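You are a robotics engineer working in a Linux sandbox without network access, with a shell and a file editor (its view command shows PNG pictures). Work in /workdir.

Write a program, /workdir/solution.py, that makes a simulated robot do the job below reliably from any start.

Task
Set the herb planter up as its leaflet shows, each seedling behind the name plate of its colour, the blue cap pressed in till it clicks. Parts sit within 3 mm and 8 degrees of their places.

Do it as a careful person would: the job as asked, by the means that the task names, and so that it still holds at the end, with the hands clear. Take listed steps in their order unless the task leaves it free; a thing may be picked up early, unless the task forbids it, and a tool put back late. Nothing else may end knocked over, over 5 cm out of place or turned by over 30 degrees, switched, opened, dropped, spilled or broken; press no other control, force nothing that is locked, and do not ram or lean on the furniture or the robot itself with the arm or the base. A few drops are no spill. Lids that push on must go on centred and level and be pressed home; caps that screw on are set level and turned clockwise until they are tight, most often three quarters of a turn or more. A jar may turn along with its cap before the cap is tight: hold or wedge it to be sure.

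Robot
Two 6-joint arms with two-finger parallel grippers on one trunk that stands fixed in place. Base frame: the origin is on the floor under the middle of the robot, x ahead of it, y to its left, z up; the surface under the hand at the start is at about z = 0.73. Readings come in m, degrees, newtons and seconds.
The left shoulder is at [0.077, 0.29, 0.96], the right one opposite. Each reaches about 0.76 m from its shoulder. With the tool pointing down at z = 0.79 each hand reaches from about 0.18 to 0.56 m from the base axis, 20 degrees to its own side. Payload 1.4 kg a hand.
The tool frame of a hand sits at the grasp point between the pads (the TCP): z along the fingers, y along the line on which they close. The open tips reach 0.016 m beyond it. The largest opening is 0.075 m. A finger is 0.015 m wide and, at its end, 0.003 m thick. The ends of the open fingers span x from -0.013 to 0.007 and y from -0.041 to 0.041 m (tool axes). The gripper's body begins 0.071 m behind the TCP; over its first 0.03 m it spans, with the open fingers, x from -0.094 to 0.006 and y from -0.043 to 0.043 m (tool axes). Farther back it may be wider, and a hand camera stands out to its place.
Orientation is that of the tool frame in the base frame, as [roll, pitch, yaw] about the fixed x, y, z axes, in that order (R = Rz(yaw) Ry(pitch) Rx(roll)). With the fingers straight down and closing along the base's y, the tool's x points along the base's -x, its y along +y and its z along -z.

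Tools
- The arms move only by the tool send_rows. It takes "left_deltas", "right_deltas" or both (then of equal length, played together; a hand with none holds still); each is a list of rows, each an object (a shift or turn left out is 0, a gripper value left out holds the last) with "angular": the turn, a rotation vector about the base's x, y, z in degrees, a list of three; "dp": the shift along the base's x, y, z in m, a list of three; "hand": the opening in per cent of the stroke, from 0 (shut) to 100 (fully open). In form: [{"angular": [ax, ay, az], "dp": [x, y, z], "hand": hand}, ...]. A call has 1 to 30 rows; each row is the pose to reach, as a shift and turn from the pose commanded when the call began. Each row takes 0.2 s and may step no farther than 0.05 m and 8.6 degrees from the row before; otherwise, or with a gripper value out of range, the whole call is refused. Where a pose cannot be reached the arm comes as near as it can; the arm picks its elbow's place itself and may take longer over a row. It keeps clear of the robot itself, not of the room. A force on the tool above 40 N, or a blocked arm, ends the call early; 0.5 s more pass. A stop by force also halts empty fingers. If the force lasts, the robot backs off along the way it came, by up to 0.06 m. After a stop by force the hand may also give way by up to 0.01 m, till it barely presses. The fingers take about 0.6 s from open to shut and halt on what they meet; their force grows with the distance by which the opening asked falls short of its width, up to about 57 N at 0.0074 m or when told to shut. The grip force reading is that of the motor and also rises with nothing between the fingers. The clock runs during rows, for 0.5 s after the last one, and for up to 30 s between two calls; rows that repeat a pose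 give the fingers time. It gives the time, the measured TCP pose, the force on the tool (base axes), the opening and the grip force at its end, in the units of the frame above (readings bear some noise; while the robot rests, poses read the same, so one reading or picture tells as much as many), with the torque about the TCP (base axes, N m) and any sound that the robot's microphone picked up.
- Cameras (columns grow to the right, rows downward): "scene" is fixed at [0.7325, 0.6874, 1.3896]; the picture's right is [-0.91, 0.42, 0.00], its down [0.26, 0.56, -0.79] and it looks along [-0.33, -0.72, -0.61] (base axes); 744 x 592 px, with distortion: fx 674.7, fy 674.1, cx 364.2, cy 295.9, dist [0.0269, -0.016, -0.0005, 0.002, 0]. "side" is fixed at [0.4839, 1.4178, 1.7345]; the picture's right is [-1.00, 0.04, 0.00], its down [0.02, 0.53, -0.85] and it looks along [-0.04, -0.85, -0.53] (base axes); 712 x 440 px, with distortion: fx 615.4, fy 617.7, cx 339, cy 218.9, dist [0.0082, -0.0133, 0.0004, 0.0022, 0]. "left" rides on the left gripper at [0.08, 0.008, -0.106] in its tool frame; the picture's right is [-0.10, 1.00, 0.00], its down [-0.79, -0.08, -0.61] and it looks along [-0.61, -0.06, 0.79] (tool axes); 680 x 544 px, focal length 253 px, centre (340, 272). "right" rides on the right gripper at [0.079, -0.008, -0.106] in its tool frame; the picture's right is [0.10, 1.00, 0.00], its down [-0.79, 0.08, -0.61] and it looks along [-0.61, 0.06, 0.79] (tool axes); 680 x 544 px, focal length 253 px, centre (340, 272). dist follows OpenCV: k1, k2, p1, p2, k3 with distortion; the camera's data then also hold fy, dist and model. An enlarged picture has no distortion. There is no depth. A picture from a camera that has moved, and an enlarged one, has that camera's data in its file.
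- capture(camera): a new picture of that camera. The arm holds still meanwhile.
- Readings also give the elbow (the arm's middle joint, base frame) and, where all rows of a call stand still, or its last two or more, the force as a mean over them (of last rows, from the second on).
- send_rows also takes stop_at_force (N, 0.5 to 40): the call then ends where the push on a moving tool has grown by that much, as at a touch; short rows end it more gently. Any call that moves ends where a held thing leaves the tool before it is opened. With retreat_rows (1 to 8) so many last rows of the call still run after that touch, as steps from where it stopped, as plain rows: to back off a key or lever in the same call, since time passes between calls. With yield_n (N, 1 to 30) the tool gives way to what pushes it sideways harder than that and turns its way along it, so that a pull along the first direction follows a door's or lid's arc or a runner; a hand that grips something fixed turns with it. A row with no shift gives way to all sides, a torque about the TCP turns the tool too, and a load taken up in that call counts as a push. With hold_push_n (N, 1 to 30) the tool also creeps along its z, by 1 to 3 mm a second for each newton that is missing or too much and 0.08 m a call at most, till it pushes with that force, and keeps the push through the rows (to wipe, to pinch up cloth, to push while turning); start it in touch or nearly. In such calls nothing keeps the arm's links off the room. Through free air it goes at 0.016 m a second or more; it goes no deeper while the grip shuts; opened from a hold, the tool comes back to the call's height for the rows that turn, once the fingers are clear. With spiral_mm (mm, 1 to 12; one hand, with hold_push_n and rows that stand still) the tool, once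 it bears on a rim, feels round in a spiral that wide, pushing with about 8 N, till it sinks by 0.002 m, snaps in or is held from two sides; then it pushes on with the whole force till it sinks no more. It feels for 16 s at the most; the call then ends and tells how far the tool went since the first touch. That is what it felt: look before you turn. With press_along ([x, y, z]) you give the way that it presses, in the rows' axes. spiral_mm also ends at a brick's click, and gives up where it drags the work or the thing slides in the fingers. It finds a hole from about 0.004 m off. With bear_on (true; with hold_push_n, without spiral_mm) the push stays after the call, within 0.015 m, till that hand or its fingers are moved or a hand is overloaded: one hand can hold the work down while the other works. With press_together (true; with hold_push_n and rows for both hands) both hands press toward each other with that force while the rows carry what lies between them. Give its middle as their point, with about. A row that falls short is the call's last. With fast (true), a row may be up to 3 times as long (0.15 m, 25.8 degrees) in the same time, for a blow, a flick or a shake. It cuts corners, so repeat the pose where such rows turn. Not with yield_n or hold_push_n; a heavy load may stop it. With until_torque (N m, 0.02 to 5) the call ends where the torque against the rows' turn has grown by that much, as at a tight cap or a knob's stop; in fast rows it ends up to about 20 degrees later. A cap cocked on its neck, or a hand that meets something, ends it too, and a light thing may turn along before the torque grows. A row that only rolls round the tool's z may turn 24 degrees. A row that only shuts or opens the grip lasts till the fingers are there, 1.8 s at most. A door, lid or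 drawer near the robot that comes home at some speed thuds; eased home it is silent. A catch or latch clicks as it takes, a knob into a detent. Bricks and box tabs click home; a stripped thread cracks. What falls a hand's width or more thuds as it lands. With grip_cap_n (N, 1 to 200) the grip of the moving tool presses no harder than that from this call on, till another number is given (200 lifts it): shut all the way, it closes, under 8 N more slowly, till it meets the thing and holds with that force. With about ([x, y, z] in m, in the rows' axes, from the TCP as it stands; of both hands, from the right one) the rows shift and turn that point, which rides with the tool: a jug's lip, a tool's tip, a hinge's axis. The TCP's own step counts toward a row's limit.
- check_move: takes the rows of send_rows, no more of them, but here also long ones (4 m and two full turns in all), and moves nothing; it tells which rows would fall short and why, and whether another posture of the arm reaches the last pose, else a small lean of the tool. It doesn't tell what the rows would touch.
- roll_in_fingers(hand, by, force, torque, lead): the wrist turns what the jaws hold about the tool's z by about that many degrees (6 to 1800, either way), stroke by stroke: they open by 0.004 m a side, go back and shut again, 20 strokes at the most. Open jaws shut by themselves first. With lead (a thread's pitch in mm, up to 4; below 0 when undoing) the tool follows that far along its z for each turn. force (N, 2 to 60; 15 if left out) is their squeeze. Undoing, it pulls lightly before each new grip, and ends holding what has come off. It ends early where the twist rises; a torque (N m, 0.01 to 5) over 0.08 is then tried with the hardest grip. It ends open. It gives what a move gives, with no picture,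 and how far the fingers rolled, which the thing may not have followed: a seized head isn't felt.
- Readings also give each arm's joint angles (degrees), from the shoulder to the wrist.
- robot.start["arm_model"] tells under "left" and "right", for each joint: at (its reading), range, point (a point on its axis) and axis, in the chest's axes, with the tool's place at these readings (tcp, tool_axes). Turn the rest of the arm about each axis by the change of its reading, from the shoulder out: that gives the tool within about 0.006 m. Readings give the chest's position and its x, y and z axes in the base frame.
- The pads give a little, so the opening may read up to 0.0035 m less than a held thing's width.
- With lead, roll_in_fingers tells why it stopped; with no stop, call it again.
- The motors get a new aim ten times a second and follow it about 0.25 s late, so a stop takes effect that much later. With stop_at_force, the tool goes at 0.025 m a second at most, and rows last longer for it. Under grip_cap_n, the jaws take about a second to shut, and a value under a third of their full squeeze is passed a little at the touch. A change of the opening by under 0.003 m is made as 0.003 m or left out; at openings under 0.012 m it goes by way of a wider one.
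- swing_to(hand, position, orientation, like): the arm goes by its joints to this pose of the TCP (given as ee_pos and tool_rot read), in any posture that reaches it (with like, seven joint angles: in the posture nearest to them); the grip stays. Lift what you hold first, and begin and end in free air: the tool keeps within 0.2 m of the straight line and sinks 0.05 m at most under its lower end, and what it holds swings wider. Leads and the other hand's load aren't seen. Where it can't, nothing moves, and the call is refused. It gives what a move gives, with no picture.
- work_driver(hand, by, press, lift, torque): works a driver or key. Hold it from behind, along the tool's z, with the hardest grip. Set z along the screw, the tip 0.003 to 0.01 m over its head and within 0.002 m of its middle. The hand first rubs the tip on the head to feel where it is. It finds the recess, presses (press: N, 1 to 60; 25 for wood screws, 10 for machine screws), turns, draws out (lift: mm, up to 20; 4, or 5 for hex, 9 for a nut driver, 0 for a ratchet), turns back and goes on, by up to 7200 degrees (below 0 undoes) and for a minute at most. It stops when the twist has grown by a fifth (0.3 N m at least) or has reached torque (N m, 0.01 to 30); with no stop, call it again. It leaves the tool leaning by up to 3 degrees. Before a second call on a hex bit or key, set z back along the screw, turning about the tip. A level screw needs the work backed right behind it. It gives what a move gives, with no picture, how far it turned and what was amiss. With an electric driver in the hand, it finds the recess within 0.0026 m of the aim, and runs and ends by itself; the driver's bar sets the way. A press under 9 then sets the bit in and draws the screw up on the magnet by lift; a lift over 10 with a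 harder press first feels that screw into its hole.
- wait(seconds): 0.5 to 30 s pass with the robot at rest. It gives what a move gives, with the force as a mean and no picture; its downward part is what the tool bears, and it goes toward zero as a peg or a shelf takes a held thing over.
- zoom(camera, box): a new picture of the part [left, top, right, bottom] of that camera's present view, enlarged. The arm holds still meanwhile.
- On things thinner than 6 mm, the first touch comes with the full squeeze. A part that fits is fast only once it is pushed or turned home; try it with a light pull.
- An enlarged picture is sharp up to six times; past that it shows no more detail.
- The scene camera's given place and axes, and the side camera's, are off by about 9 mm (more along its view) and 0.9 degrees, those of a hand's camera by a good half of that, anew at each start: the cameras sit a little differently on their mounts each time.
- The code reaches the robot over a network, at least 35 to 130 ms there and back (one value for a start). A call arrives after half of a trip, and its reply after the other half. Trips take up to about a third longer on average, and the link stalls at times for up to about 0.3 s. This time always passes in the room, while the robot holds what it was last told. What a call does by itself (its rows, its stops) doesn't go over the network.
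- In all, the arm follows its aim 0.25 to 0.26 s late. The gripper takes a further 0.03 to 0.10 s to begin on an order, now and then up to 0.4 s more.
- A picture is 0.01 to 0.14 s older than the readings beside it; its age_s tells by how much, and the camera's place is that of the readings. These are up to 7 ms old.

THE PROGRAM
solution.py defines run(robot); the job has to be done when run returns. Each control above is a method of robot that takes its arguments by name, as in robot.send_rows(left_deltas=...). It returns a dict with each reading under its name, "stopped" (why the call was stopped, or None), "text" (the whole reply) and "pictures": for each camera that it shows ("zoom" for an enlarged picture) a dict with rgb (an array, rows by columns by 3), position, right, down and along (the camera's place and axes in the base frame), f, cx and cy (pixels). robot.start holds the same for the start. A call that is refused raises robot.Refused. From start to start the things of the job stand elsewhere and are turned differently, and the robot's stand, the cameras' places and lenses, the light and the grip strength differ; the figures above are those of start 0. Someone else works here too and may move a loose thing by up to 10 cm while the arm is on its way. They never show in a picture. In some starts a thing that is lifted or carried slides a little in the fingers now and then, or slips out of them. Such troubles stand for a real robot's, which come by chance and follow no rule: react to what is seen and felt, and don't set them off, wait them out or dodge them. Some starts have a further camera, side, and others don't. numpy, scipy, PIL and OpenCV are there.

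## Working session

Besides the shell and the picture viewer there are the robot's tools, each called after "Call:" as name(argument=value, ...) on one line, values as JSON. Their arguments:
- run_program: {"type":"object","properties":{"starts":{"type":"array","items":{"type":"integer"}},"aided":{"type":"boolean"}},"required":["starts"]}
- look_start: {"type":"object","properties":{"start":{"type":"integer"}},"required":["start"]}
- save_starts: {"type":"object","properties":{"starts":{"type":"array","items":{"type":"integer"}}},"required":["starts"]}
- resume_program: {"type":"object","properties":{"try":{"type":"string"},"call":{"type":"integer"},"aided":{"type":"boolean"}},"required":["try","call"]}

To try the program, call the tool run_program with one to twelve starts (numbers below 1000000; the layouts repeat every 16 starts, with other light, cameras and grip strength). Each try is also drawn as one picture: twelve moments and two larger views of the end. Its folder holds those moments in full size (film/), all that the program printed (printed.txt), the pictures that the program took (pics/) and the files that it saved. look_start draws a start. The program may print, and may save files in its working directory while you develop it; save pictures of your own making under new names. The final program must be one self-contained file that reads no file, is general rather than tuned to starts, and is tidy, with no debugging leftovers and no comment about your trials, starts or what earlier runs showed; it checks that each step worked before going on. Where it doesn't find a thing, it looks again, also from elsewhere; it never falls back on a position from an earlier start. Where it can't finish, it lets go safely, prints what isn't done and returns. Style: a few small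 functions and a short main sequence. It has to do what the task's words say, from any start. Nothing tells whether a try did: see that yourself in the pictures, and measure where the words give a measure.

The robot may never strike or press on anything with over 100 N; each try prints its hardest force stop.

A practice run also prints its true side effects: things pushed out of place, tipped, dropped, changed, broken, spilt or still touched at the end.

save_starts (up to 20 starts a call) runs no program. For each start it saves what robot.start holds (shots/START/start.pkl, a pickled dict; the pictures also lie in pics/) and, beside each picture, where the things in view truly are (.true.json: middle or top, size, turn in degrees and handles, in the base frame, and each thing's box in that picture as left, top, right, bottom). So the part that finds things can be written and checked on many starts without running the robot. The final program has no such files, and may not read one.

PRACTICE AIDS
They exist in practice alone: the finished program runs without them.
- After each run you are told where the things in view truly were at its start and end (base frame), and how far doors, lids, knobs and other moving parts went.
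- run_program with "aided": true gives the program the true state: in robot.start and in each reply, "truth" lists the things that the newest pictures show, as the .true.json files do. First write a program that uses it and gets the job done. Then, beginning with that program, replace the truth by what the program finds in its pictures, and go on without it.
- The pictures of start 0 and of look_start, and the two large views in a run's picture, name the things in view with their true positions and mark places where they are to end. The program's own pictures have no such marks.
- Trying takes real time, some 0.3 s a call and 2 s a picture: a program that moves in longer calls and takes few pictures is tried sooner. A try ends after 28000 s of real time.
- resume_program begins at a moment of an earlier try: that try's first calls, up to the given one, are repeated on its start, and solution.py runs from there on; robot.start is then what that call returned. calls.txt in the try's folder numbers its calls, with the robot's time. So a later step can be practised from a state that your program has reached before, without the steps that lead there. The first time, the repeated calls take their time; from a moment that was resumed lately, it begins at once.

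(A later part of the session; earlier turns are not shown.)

View /workdir/runs/074_start347/film.png

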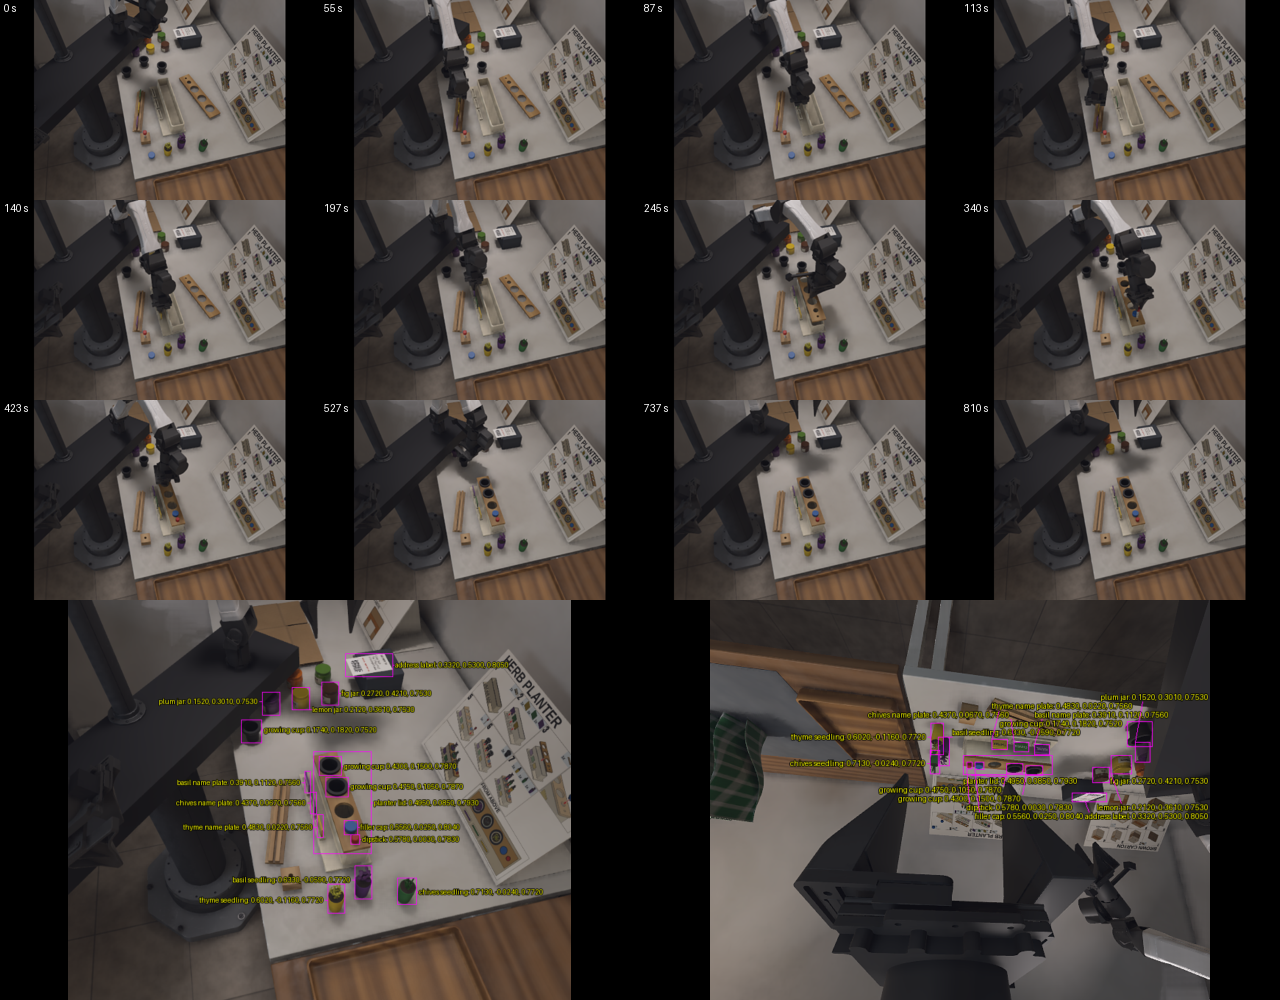

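```bash
cd /workdir; cp solution.py tmp/run074_solution.py; awk '$2>480' runs/074_start347/calls.txt | awk '{printf "%s:%d:%s ", $1,$2,substr($4,1,1)} END{print ""}'; grep -v -E "^[0-9]+ [0-9.]+ s (zoom|wait|capture|send_rows)$" runs/074_start347/calls.txt runs/074_start348/calls.txt | head -20; awk '$2>440 && $2<720' runs/074_start348/calls.txt | awk '{printf "%s:%d:%s ", $1,$2,substr($4,1,1)} END{print ""}'; ls runs/074_start347/film runs/074_start348/film
```

```text
451:483:s 452:484:w 453:485:w 454:485:c 455:486:z 456:486:z 457:486:z 458:486:z 459:490:s 460:492:w 461:493:w 462:493:c 463:493:z 464:493:z 465:493:z 466:493:z 467:497:s 468:498:s 469:498:s 470:499:s 471:500:s 472:501:s 473:502:s 474:503:w 475:503:c 476:503:z 477:503:z 478:503:z 479:503:z 480:506:s 481:507:s 482:508:s 483:509:s 484:510:s 485:511:s 486:512:w 487:512:c 488:512:z 489:512:z 490:512:z 491:512:z 492:516:s 493:518:s 494:519:w 495:520:w 496:520:c 497:520:z 498:520:z 499:520:z 500:520:z 501:527:s 502:528:w 503:529:w 504:529:c 505:529:z 506:532:s 507:533:w 508:533:c 509:533:z 510:534:c 511:534:z 512:534:z 513:534:z 514:534:z 515:537:s 516:538:s 517:541:s 518:541:z 519:541:z 520:542:w 521:542:z 522:543:w 523:544:z 524:554:s 525:555:s 526:557:s 527:560:s 528:560:z 529:560:z 530:561:w 531:562:w 532:562:z 533:563:w 534:563:z 535:572:s 536:574:s 537:575:s 538:579:s 539:579:z 540:579:z 541:580:w 542:581:w 543:581:z 544:582:w 545:582:z 546:590:s 547:592:s 548:596:s 549:596:z 550:596:z 551:597:w 552:598:w 553:598:z 554:598:z 555:605:s 556:607:s 557:610:s 558:610:z 559:610:z 560:611:w 561:612:w 562:612:z 563:613:z 564:619:s 565:621:s 566:625:s 567:625:z 568:625:z 569:626:w 570:627:w 571:627:z 572:627:z 573:634:s 574:636:s 575:639:s 576:639:z 577:639:z 578:640:w 579:640:z 580:640:z 581:647:s 582:649:s 583:653:s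 584:653:z 585:653:z 586:654:w 587:655:w 588:655:z 589:655:z 590:662:s 591:664:s 592:667:s 593:667:z 594:667:z 595:668:w 596:669:w 597:669:z 598:669:z 599:676:s 600:678:s 601:681:s 602:682:z 603:682:z 604:683:w 605:684:w 606:684:z 607:684:z 608:691:s 609:693:s 610:696:s 611:696:z 612:696:z 613:697:w 614:698:w 615:698:z 616:699:z 617:706:s 618:707:s 619:711:s 620:711:z 621:711:z 622:712:w 623:712:z 624:712:z 625:719:s 626:720:s 627:724:s 628:724:z 629:724:z 630:725:w 631:725:z 632:725:z 633:732:s 634:734:s 635:737:s 636:737:z 637:737:z 638:738:w 639:738:z 640:738:z 641:745:s 642:746:s 643:750:s 644:750:z 645:750:z 646:751:w 647:752:w 648:752:z 649:752:z 650:759:s 651:761:s 652:764:s 653:764:z 654:764:z 655:765:w 656:766:w 657:766:z 658:766:z 659:773:s 660:775:s 661:778:s 662:778:z 663:779:z 664:780:w 665:781:w 666:781:z 667:781:z 668:788:s 669:790:s 670:793:s 671:793:z 672:793:z 673:795:w 674:796:w 675:796:z 676:796:z 677:804:s 678:807:s 679:807:z 680:807:z 681:809:w 682:810:w 683:810:z 684:810:z 
384:442:s 385:443:s 386:445:s 387:446:w 388:447:w 389:447:c 390:447:z 391:447:z 392:447:z 393:447:z 394:453:s 395:457:s 396:458:w 397:459:w 398:460:c 399:460:z 400:463:s 401:464:w 402:465:w 403:465:c 404:465:z 405:468:s 406:469:w 407:469:c 408:469:z 409:472:s 410:473:w 411:473:c 412:473:z 413:475:s 414:476:w 415:477:z 416:478:s 417:481:s 418:482:w 419:483:w 420:483:c 421:485:w 422:486:w 423:486:c 424:486:z 425:487:z 426:487:z 427:487:z 428:491:s 429:492:w 430:493:w 431:493:c 432:493:z 433:493:z 434:494:z 435:494:z 436:497:s 437:498:w 438:499:w 439:499:c 440:499:z 441:499:z 442:499:z 443:500:z 444:507:s 445:509:s 446:511:s 447:512:w 448:513:w 449:513:c 450:513:z 451:513:z 452:513:z 453:513:z 454:521:s 455:522:w 456:523:w 457:523:c 458:523:z 459:527:s 460:528:w 461:529:w 462:529:c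 463:529:z 464:532:s 465:533:w 466:534:w 467:534:c 468:534:z 469:535:c 470:535:z 471:535:z 472:535:z 473:535:z 474:538:s 475:539:s 476:542:s 477:542:z 478:543:z 479:544:w 480:544:z 481:545:w 482:545:z 483:554:s 484:555:w 485:556:w 486:556:c 487:556:z 488:559:s 489:560:w 490:560:c 491:560:z 492:563:s 493:564:w 494:565:w 495:566:c 496:566:z 497:569:s 498:570:w 499:570:z 500:572:s 501:575:s 502:576:w 503:577:w 504:577:c 505:577:z 506:578:z 507:578:z 508:578:z 509:582:s 510:583:w 511:584:w 512:584:c 513:584:z 514:584:z 515:584:z 516:584:z 517:587:s 518:588:w 519:589:c 520:589:z 521:589:z 522:589:z 523:589:z 524:592:s 525:593:s 526:595:w 527:596:w 528:596:c 529:596:z 530:596:z 531:596:z 532:596:z 533:602:s 534:604:w 535:605:w 536:605:c 537:605:z 538:605:c 539:605:z 540:606:z 541:606:z 542:606:z 543:609:s 544:610:w 545:610:c 546:610:z 547:610:c 548:610:z 549:611:z 550:611:z 551:611:z 552:614:s 553:615:w 554:616:w 555:616:c 556:616:z 557:616:c 558:617:z 559:617:z 560:617:z 561:617:z 562:620:s 563:621:w 564:621:z 565:623:s 566:627:s 567:628:w 568:629:w 569:629:c 570:629:z 571:630:z 572:630:z 573:630:z 574:634:s 575:635:w 576:636:w 577:636:c 578:636:z 579:637:z 580:637:z 581:637:z 582:640:s 583:641:w 584:641:c 585:641:z 586:641:z 587:642:z 588:642:z 589:645:s 590:645:s 591:646:s 592:647:s 593:648:s 594:649:w 595:649:c 596:649:z 597:649:z 598:649:z 599:649:z 600:652:s 601:654:s 602:655:w 603:656:w 604:656:c 605:656:z 606:657:z 607:657:z 608:657:z 609:662:s 610:663:w 611:664:w 612:664:c 613:664:z 614:667:s 615:669:w 616:670:w 617:670:c 618:670:z 619:672:s 620:674:w 621:674:c 622:674:z 623:677:s 624:678:w 625:678:z 626:680:s 627:683:s 628:684:w 629:685:w 630:685:c 631:686:z 632:686:z 633:686:z 634:686:z 635:690:s 636:691:w 637:692:w 638:692:c 639:692:z 640:693:z 641:693:z 642:693:z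 643:696:s 644:697:w 645:697:c 646:697:z 647:697:z 648:697:z 649:697:z 650:700:s 651:701:s 652:702:w 653:703:w 654:703:c 655:704:z 656:704:z 657:704:z 658:704:z 659:705:c 660:705:z 661:705:z 662:705:z 663:705:z 664:707:s 665:709:s 666:710:w 667:711:w 668:711:c 669:711:z 670:712:z 671:712:z 672:712:z 673:718:s 
runs/074_start347/film:
00_0s.png
01_55s.png
02_87s.png
03_113s.png
04_140s.png
05_197s.png
06_245s.png
07_340s.png
08_423s.png
09_527s.png
10_737s.png
11_810s.png

runs/074_start348/film:
00_0s.png
01_57s.png
02_94s.png
03_126s.png
04_161s.png
05_226s.png
06_284s.png
07_396s.png
08_491s.png
09_615s.png
10_848s.png
11_911s.png
```

```bash
cd /workdir; ls; wc -l dev/*.py solution.py; cmp solution.py tmp/run074_solution.py && echo same; ls runs 2>/dev/null | tail -15
```

```text
dev
pics
runs
shots
solution.py
start0
tmp
    33 dev/base.py
    23 dev/dbg.py
    72 dev/devlog.py
    17 dev/exp.py
    12 dev/exp_main.py
    83 dev/geo.py
    15 dev/lab.py
   255 dev/p1_shapes.py
   320 dev/p2_fit.py
   160 dev/p3_reach.py
   284 dev/p4_arm.py
   177 dev/p5_find.py
   491 dev/p6_job.py
    98 dev/vis.py
  1653 solution.py
  3693 total
same
071_start289
072_start289
073_start292
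074_start340
074_start341
074_start342
074_start343
074_start344
074_start345
074_start346
074_start347
074_start348
074_start349
074_start350
074_start351
```

```bash
cd /workdir; cat dev/p3_reach.py dev/p4_arm.py
```

```text
from p2_fit import *
# ---------------------------------------------------------------- what an arm can reach
# A stance is the bearing, radius and height of the wrist about the shoulder, and the hand's pitch,
# sideways tilt and roll. Paths that are straight in these terms go round the trunk.

UPPER_ARM, FOREARM, WRIST_LINK, WRIST_TO_TCP = 264, 252.3, 73.7, np.array([44, 0, 166.7])


def stance_of(T, shoulder):
    x, z = T[..., :3, 0], T[..., :3, 2]
    wrist = T[..., :3, 3] - T[..., :3, :3] @ WRIST_TO_TCP - shoulder
    bearing = np.arctan2(wrist[..., 1], wrist[..., 0])
    c, s = np.cos(bearing), np.sin(bearing)
    pitch = np.arctan2(z[..., 0] * c + z[..., 1] * s, z[..., 2]) % (2 * np.pi)
    unrolled = np.stack([np.cos(pitch) * c, np.cos(pitch) * s, -np.sin(pitch)], -1)
    roll = np.arctan2((np.cross(unrolled, x) * z).sum(-1), (unrolled * x).sum(-1))
    tilt = np.arcsin(np.clip(z[..., 0] * s - z[..., 1] * c, -1, 1))
    return np.stack([np.degrees(bearing), norm(wrist[..., :2]), wrist[..., 2], *np.degrees([pitch, tilt, roll])], -1)


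def poses_of(stances, shoulder):
    bearing, radius, height = np.radians(stances[:, 0]), stances[:, 1], stances[:, 2]
    T = np.tile(np.eye(4), (len(stances), 1, 1))
    R = Rotation.from_euler("z", bearing[:, None]) * Rotation.from_euler("YXZ", stances[:, 3:], degrees=True)
    T[:, :3, :3] = R.as_matrix()
    T[:, :3, 3] = shoulder + R.apply(WRIST_TO_TCP) + np.c_[radius * np.cos(bearing), radius * np.sin(bearing), height]
    return T


def leeway(stances):
    """How many mm the arm could still stretch in these stances, and how many degrees its joints have left."""
    _, radius, height, pitch, tilt, roll = np.moveaxis(stances, -1, 0)
    out, up = radius - 20 - WRIST_LINK * np.sin(np.radians(pitch)), height - WRIST_LINK * np.cos(np.radians(pitch))
    span = np.hypot(out, up)
    bend = np.arccos(np.clip((span ** 2 - UPPER_ARM ** 2 - FOREARM ** 2) / (2 * UPPER_ARM * FOREARM), -1, 1))
    lift = np.arctan2(out, up) - np.arctan2(FOREARM * np.sin(bend), UPPER_ARM + FOREARM * np.cos(bend))
    wrist = pitch - np.degrees(lift + bend) - 13.8
    return UPPER_ARM + FOREARM - span, np.min([88 - abs(wrist), 70 - abs(tilt), 118 - abs(roll), (radius - 185) / 3], 0)


def within_reach(stances, stretch):
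    """The stances, drawn in as far as is needed to leave the arm so much stretch."""
    for _ in range(4):
        stances = stances - np.outer(np.clip(stretch - leeway(stances)[0], 0, None), (0, 1, 0, 0, 0, 0))
    return stances


def puts(poses, P):
    return P @ poses[:, :3, :3].transpose(0, 2, 1) + poses[:, None, :3, 3]


def clearances(P, bodies, most=25):
    """How near each cloud of points comes to the table and to each body: an array of clouds by obstacles."""
    found, flat = [P[..., 2].min(1) - TABLE], P.reshape(-1, 3)
    for body in bodies:
        corners = put(body.world, grid(*zip(body.shape.lo, body.shape.hi)))
        near = np.flatnonzero(flat[:, 2] < corners[:, 2].max() + most)
        near = near[(np.abs(flat[near] - corners.mean(0)) < np.ptp(corners, axis=0) / 2 + most).all(1)]
        d = np.full(len(flat), float(most))
        d[near] = body.shape.dist(put(inv(body.world), flat[near]))
        found.append(d.reshape(P.shape[:2]).min(1))
    return np.array(found).T


def shortfall(value, least, ample):
    """A cost that is nothing from an ample value on and rules out a value under the least."""
    return np.where(value < least, 1000, 3 * np.clip((ample - value) / (ample - least), 0, 1) ** 2)


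def pose_costs(poses, arm, opening, bodies):
    """How awkward it is to come down to each of these tool poses with the fingers open."""
    stances = stance_of(poses, arm.shoulder)
    stretch, joints = np.minimum(leeway(stances), leeway(stances + (0, -2, 50, 0, 0, 0)))
    stretch = np.minimum(stretch, np.maximum(stretch - arm.lack, -6))
    cost = 5 * shortfall(stretch, -6, 10) + shortfall(stretch, -6, 35) + shortfall(joints, 4, 16)
    cost += stances[:, 4:] ** 2 @ (3e-4, 4e-5)
    for T in arm.shunned:
        cost += 8 * np.exp(-norm(poses[:, :3, 3] - T[:3, 3]) ** 2 / 900 - ((poses - T)[:, :3, :3] ** 2).sum((1, 2)) * 2)
    hand, fine = Hand(opening), cost < 1000
    for points, least, tight, ample in ((hand.bulk, 2, 12, 20), (hand.fingers, .5, 1, 7)):
        if fine.any():
            room = clearances(np.hstack([puts(raised(poses[fine], dz), points) for dz in (0, 18)]), bodies)
            cost[fine] += shortfall(room, least, ample).sum(1) + 4 * shortfall(room[:, 1:], least, tight).sum(1)
            fine = cost < 1000
    return cost


# ---------------------------------------------------------------- choosing grips


class Grip:
    """A way to hold a part: tool poses in the part's frame that its symmetry makes equal.

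    The fingers reach so deep past the point (x, 0), and their tips come down to the height `low`.
    """

    def __init__(self, x, low, spins, lean, depth, width, cost=0):
        T = pose(R=turn(0, 180 - lean, 0)) @ pose((.32 * depth - 2.5, 0, depth - 15.5))
        T = raised(T, low - put(T, Hand(0).fingers)[:, 2].min())
        self.poses = np.array([pose((x, 0, 0), turn(0, 0, spin)) @ T for spin in spins])
        self.depth, self.width, self.opening, self.cost = depth, width, min(75, width + 24), cost + (lean / 35) ** 2


def round_grips(width, *kinds, step=12):
    return [Grip(0, low, range(0, 360, step), lean, depth, width, cost)
            for low, depth, cost, leans in kinds for lean in leans]


LEANS, STEEP = (-36, -24, -12, 0, 10, 18, 25, 31, 36, 41, 46, 51), (54, 57, 60, 62, 64)
GRIPS = {
    PLATE: [Grip(0, 18, [spin], lean, 10, 4) for spin in (0, 180) for lean in LEANS],
    LID: [Grip(x, 6, [spin], lean, 7, 58, ((x - 7) / 70) ** 2)
          for x in (-100, -60, -25, 7, 40, 70, 105) for spin in (0, 180) for lean in LEANS]
    + [Grip(x, 6, [spin], lean, 7, 22, 1 + (x / 55) ** 2)
       for x in (-124, -60, 4) for spin in (90, 270) for lean in LEANS],
    CUP: round_grips(51.4, (32, 9, 0, LEANS), (38, 6, 5, LEANS), (32, 9, 0, STEEP), (35, 6, 2, STEEP),
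                     (37, 2, 20, (65, 67))),
    POT: round_grips(32, (37, 9, 0, LEANS), (43, 7, 4, LEANS), (37, 9, 0, STEEP), (41, 6, 2, STEEP)),
    CAP: round_grips(27, (10, 6, 0, LEANS + (-18, -6)), (11, 5, 2, STEEP), step=6),
    STICK: round_grips(16, (57, 7, 0, LEANS), (57, 5, 2, STEEP)),
}
DROP = {CUP: 7, POT: 7}  # these are let go so far above their seats, as the fingers reach below their rims


def grip_costs(part, T, arms, bodies, final=False):
    """For each arm and grip, the cost of holding the part at the pose T, and the best of the equal tool poses."""
    T = raised(T, DROP.get(part.shape, 0) * final)
    bodies = [b for b in bodies if b is not part] + [Body(T, part.shape)]
    costs = [[pose_costs(T @ grip.poses, arm, grip.width + 12 if final else grip.opening, bodies) + grip.cost / 2
              for grip in GRIPS[part.shape]] for arm in arms]
    return [np.array([[best(cost) for cost in row] for row in costs]) for best in (np.min, np.argmin)]


def distance(P, arms):
    """How far the points are from the nearer arm."""
    return np.min([norm(P[..., :2] - arm.shoulder[:2]) for arm in arms], 0)


def next_move(part, goal, rests, arms, bodies, onward=0):
    """The first of the fewest and easiest moves that bring the part to its goal, by way of rests if need be.

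    For each arm and grip, `onward` may give the cost of going on from the goal.
    Returns the arm, the grip, the tool pose in the part's frame, where the part goes and the tool pose there; or None.
    """
    stops = [goal, part.world]
    tables = [grip_costs(part, T, arms, bodies, T is goal) for T in stops]
    tables[0][0] += onward
    if (tables[0][0] + tables[1][0]).min() > 9:
        stops += rests
        tables += [grip_costs(part, T, arms, bodies) for T in rests]
    costs = np.array([table[0] for table in tables])
    hops = (costs[:, None] + costs).min((2, 3)) + 5 + 1000 * np.eye(len(stops))
    to_go = np.r_[0, np.full(len(stops) - 1, 1000.)]
    for _ in range(3):
        to_go = np.minimum(to_go, (hops + to_go).min(1))
    stop = (hops[1] + to_go).argmin()
    if hops[1, stop] + to_go[stop] < 1000:
        arm, k = np.unravel_index((costs[1] + costs[stop]).argmin(), costs.shape[1:])
        grip = GRIPS[part.shape][k]
        return arms[arm], grip, grip.poses[tables[1][1][arm, k]], stops[stop], grip.poses[tables[stop][1][arm, k]]
from p3_reach import *
from devlog import *  #dbg
# ---------------------------------------------------------------- moving and looking with an arm

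# How a part may shift in the fingers: as they close, as a rule and at worst.
CLOSING, PINCH, SLIDE = np.array([(.2, 2, .2, 2, .3, 2), (1, .5, 1, 1, 2, 1), (3, .5, 5, 2, 10, 2)])


class Trouble(Exception):
    """A step did not work out."""


def freedom(part):
    """A plate stays flat between the fingers."""
    return np.array([1, .1, 1, 0, 1, 0]) if part.shape is PLATE else 1


def blend(A, B, n=12):
    """Poses along the straight way from A to B."""
    s = np.linspace(0, 1, n)[:, None]
    path = twists(np.c_[A[:3, 3] + s * (B - A)[:3, 3], s * angles(B[:3, :3] @ A[:3, :3].T)])
    path[:, :3, :3] = path[:, :3, :3] @ A[:3, :3]
    return path


def difference(A, B):
    """The shift and the turn, in base axes, that take the pose A to the pose B."""
    return (B[..., :3, 3] - A[:3, 3],
            Rotation.from_matrix(B[..., :3, :3] @ A[:3, :3].T).as_rotvec(degrees=True))


def paced(path, step, spin_step=7):
    """Poses of the path, one for each row, that start and end gently and are at most a step apart."""
    gaps = [max(norm(shift) / step, norm(spin) / spin_step) for shift, spin in map(difference, path, path[1:])]
    way, picked, at = np.r_[0, np.cumsum(gaps)] + np.arange(len(path)) * 1e-9, [], 0
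    while at < way[-1] - 1e-6 or not picked:
        at = min(way[-1], at + min(1, .3 + .6 * at, .15 + .5 * (way[-1] - at)))
        k = min(np.interp(at, way, range(len(path))), len(path) - 1.000001)
        picked.append(blend(path[int(k)], path[int(k) + 1], 101)[round(100 * (k % 1))])
    return np.array(picked)


class Eye:
    """A camera. Its mover is the body that a fit shifts to set the camera's place right; doubt says by how many mm."""
    SLACK = np.array([1, 1, 1.5, .1, .1, .1])

    def __init__(self, robot, name, things):
        self.robot, self.name, self.things = robot, name, things
        self.camera = self.mover = Body(camera_pose(robot.start["pictures"][name]))
        self.wide, self.hiders, self.doubt = View(robot.start["pictures"][name], self.camera), [], 6

    def picture(self, box):
        if box:
            return self.robot.zoom(camera=self.name, box=box)["pictures"]["zoom"]
        return self.robot.capture(camera=self.name)["pictures"][self.name]

    def view(self, point=None, span=None):
        """A new picture: the whole view, or an enlarged one that shows so many mm round the point."""
        self.mover.slack = self.doubt * self.SLACK
        if point is None:
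            self.wide = View(self.picture(None), self.camera, self.hiders)
            return self.wide
        size, depth = self.wide.size, max(put(inv(self.camera.world), point)[2], 30)
        half = size / 2 * np.clip(span * self.wide.f / depth / size[0], 1 / 6, 1)
        middle = np.clip(self.wide.project(point) + .5, half, size - half)
        box = [float(v) for v in (*(middle - half), *(middle + half))]
        return View(self.picture(box), self.camera, self.hiders, self.wide.white)

    def register(self, view, spread=1, others=(), insist=False):
        """Set the camera's place right by the known things, and by the held one in other cameras' views.

        Returns whether the pictures then agree with them. If they do not, the best try is kept only where insisted on.
        """
        pairs, T, tries = [(view, b) for b in self.things if not b.held], self.mover.T, []
        pairs += [(other, b) for other in others for b in self.things if self.mover in b.chain()]
        for attempt in (1, 1.7, .5):
            self.mover.T, self.mover.slack = T, self.SLACK * self.doubt * spread * attempt
            search(pairs, self.mover, self.things)
            with keeping(pairs, self.mover):
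                fit(pairs, self.things, (5, 3, 2))
                scores = np.array([agreement([v], b, self.things) for v, b in pairs])
            good = (scores > .6).sum() >= np.clip((scores >= 0).sum() / 2, 1, 4)
            tries.append((good + np.nansum(scores ** 2), self.mover.T))
            log("register", self.name, good, (100 * scores[scores >= 0]).round(), untwist(inv(T) @ self.mover.T), quiet=good and attempt == 1)  #dbg
            if good:
                break
        self.mover.T, self.mover.slack = best_of(tries) if good or insist else T, self.SLACK * self.doubt
        return good

    def trust(self):
        """Keep what a fit has found out about the camera's place."""
        self.doubt = .3


class Arm(Eye):
    """One arm. Its hand's true stance is the one its motors read plus an offset, which each look sets right."""
    SLACK = np.array([1, 1, 1, .33, .33, .33])

    def __init__(self, robot, side, things):
        super().__init__(robot, side, things)
        self.shoulder = np.array([60, 300 if side == "left" else -300, 960.])
        self.hand = self.mover = Body(None)
        self.offset, self.read, self.still = np.zeros(6), None, True
        self.held, self.held_gap = None, 0
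        self.source = self.meant = None  # where the held part comes from and where it is to go
        self.helpers, self.shunned = [], []  # the other eyes; tool poses where a grip has failed
        self.radial_offsets, self.lack = [], 0  # the mm of full stretch that the arm lacks, going by its offsets
        self.note(robot.start)
        self.camera.attach(self.hand)

    def stance(self, T):
        return stance_of(T, self.shoulder) - self.offset

    def poses(self, stances):
        return poses_of(np.array(stances) + self.offset, self.shoulder)

    def note(self, reply):
        """Take in the readings of a reply."""
        R = Rotation.from_euler("xyz", reply[self.name + "_tool_rot"], degrees=True).as_matrix()
        read = pose(1000 * np.array(reply[self.name + "_ee_pos"]), R)
        shift, spin = difference(read if self.read is None else self.read, read)
        self.doubt = min(max(self.doubt, 4), self.doubt + norm(shift) / 70 + norm(spin) / 20)
        self.read, self.gap = read, 1000 * reply[self.name + "_finger_gap"]
        self.hand.T, self.hand.shape = self.poses([stance_of(read, self.shoulder)])[0], Hand(self.gap)

    def trust(self):
        self.offset, self.doubt = stance_of(self.hand.T, self.shoulder) - stance_of(self.read, self.shoulder), .7
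        self.radial_offsets.append(self.offset[1])
        self.lack = max(0, -2 * np.median(self.radial_offsets))

    def send(self, poses, opening=None, **options):
        """Play these tool poses as the rows of one call."""
        shifts, spins = difference(self.read, poses_of(within_reach(self.stance(np.array(poses)), 3), self.shoulder))
        hand = {} if opening is None else {"hand": float(np.clip(opening / .75, 0, 100))}
        rows = [{"dp": list(np.round(shift / 1000, 6)), "angular": list(np.round(spin, 3)), **hand}
                for shift, spin in zip(shifts, spins)]
        try:
            reply = self.robot.send_rows(**{self.name + "_deltas": rows}, **options)
        except self.robot.Refused as refusal:
            raise Trouble(f"a move was refused ({refusal})")
        self.note(reply)
        odd(reply, options)  #dbg
        self.still = False
        if self.held and (self.gap < self.held_gap / 2 or "left the tool" in str(reply["stopped"])):
            part, self.held = self.held, None
            part.attach(None)
            self.things.remove(part)
            raise Trouble(f"the {part.name} slipped out of the fingers")
        return reply

    def follow(self, path, *pace, **options):
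        poses = paced(path, *pace)
        for _ in range(12):
            reply = self.send(poses[:30], **options)
            shift, spin = difference(poses[:30][-1], self.hand.T)
            if reply["stopped"] or norm(shift) > 40 or norm(spin) > 15:
                break
            if len(poses) <= 30:
                return
            poses = paced(np.array([self.hand.T, *poses[30:]]), *pace)
        raise Trouble("the arm did not get where it was sent")

    def move(self, T, step=15, **options):
        self.follow(blend(self.hand.T, T), step, **options)

    def creep(self, T):
        """Go to a near pose slowly, and again while the hand comes to rest off it."""
        for _ in range(3):
            if norm(difference(T, self.hand.T)[0]) > 2:
                self.move(T, 5)
                log("creep", np.r_[difference(T, self.hand.T)])  #dbg

    def run_up(self, T):
        """A pose a little above and beside this one. Coming from there, every joint's friction acts the same way."""
        return self.poses([self.stance(T) + (.6, 1, 11, 0, 1.7, 2.4)])[0]

    def settle(self, T):
        """Come down to a near pose by way of its run-up. A hand that is higher than that goes sideways first."""
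        via = self.run_up(T)
        over = raised(via, max(self.hand.T[2, 3] - via[2, 3], 0))
        rows = [*paced(blend(self.hand.T, over), 20), *paced(blend(over, via), 20), via]
        self.send(rows + list(blend(via, T, 9)[[3, 6, 7, 8]]))

    def fingers(self, opening, **options):
        return self.send([self.hand.T] * 2, opening, **options)

    def route(self, T, bodies, ample):
        """The lowest way up, round the trunk and down to the pose that leaves ample room, or else the roomiest."""
        points = np.vstack([self.hand.shape.skin] + ([put(self.held.T, self.held.shape.skin)] if self.held else []))
        ends, ways = np.array([self.hand.T, T]), []
        for height in np.arange(ends[:, 2, 3].min(), TABLE + 300, 15):
            start, end = self.stance(ends)
            tops = self.stance(np.array([raised(E, max(height - E[2, 3], 0)) for E in ends]))
            stances = np.vstack([np.linspace(a, b, n, endpoint=False) for a, b, n in
                                 ((start, tops[0], 6), (*tops, 40), (tops[1], end, 6))])
            stances = within_reach(stances, min(20, *leeway(np.array([start, end]))[0]))
            path = np.vstack([self.poses(stances), [T]])
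            room = clearances(puts(path[6:47], points), [b for b in bodies if b is not self.held], ample).min(0)
            wanting = np.r_[ample - room, -3 * leeway(stances)[1].min()].clip(0)
            ways.append((-wanting @ wanting - height, path))
            if room.min() >= ample:
                break
        log("route", len(ways), np.argmax([w[0] for w in ways]), (-max(w[0] for w in ways) - ends[:, 2, 3].min() - 15 * np.argmax([w[0] for w in ways])) ** .5, best_of(ways)[:, 2, 3].max(), quiet=len(ways) == 1 + np.argmax([w[0] for w in ways]))  #dbg
        return best_of(ways)

    def travel(self, T, bodies, **options):
        """Go to a far pose. A moving hand dips and sways, so with the long lid it goes higher and more slowly."""
        ample, *pace = (55, 20, 4) if self.held and self.held.shape is LID else (35, 35, 7)
        self.follow(np.vstack([self.route(self.run_up(T), bodies, ample), [T]]), *pace, **options)

    def view(self, point=None, span=None):
        """As for any camera, once the arm has come to rest."""
        for _ in range(8):
            if not self.still:
                before = self.read
                self.note(self.robot.wait(seconds=.5))
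                self.still = norm(difference(before, self.read)[0]) < .35
                log("moving", np.r_[difference(before, self.read)], quiet=self.still)  #dbg
        return super().view(point, span)

    def calibrate(self):
        """Find how the camera really sits on its mount, from the fingers' edges at two openings."""
        pairs, mount = [], Body(self.camera.T, slack=(3, 3, 6, .4, .4, .4))
        for opening in (26, 75):
            self.fingers(opening)
            pairs.append((View(self.picture([240., 190., 440., 350.]), mount), Body(np.eye(4), self.hand.shape)))
        search(pairs, mount)
        fit(pairs)
        self.camera.T = mount.T

    def refit(self, views, subject, kept):
        """Fit the hand and the things to the views. Search wider where the subject or the held part fits badly."""
        things, held, helped = self.things, self.held, len(views) > 2
        self.hand.slack = min(self.doubt, 2) * self.SLACK
        if helped and subject and subject.shape in (TROUGH, PLATE) and subject.chain()[-1].shape is TROUGH:
            trough = subject.chain()[-1]
            dump("trough", self, views)  #dbg
            realign(views, trough, 4 * trough.world[:3, 0], (-1, 1), things)
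        fit([(view, b) for view in views for b in things if not b.held], things, (7, 5, 3, 2, 2), kept)
        if subject and showing(views, subject, things) < (.9 if helped else .7):
            refind(views, subject, subject, subject.slack, things)
        if held and showing(views, held, things) < .8:
            refind(views, held, held.parent, SLIDE * freedom(held), things)
        if held and helped and showing(views[2:], held, things, 2) < .5:
            dump("held", self, views)  #dbg
            self.register(views[0], 2, views[2:])
        if held and helped and showing(views[2:], held, things, 2) < .5:  # its own camera cannot tell how far it is
            sight = (self.hand.T - self.camera.world)[:3, 3]
            realign(views, held.parent, 3 * sight / norm(sight), (-3, -2, -1, 1, 2, 3), things)

    def look(self, subject, focus, helped=False):
        """Take pictures, refit the hand and the subject to them and return them.

        The other cameras help where that is asked for, and where the hand's own does not show the subject. They also
        do where it shows nothing else, as a move of the subject would then pass for an error of the hand.
        """
        things, held = self.things, self.held
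        helpers = [eye for eye in self.helpers * helped if eye.doubt <= 2 or eye.register(eye.view())]
        views = [self.view(), self.view(focus, 160)]
        if held and not agreement(views, held, things) > .7:
            refind(views, held, held.parent, SLIDE * freedom(held), things)
        for eye in helpers:
            eye.doubt = min(eye.doubt, 2)
            views.append(eye.view(focus, 260))
        believed, alone = self.hand.T, False
        if self.doubt > 2:
            self.register(views[0], 1, views[2:], insist=True)
            alone = not any(agreement(views[:1], b, things) > .5 for b in things if b is not subject and not b.held)
        kept = None if helpers else [self.hand] + (subject.chain() if subject else [])
        self.refit(views, subject, kept)
        least = .75 if subject and subject.shape is LID else .55
        if subject and not helped and (alone or showing(views, subject, things) < least):
            log("help", alone)  #dbg
            self.hand.T = believed
            return self.look(subject, focus, helped=True)
        if subject and alone and 0 < showing(views[2:], subject, things, 1) < .5:
            snap(self, views)  #dbg
            self.hand.T = believed
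            raise Trouble(f"the {subject.name} is not where it was")
        fit([(view, b) for view in views for b in things], things, (3, 2, 2), kept)
        for eye in [self] + helpers:
            eye.trust()
        snap(self, views)  #dbg
        return views
```

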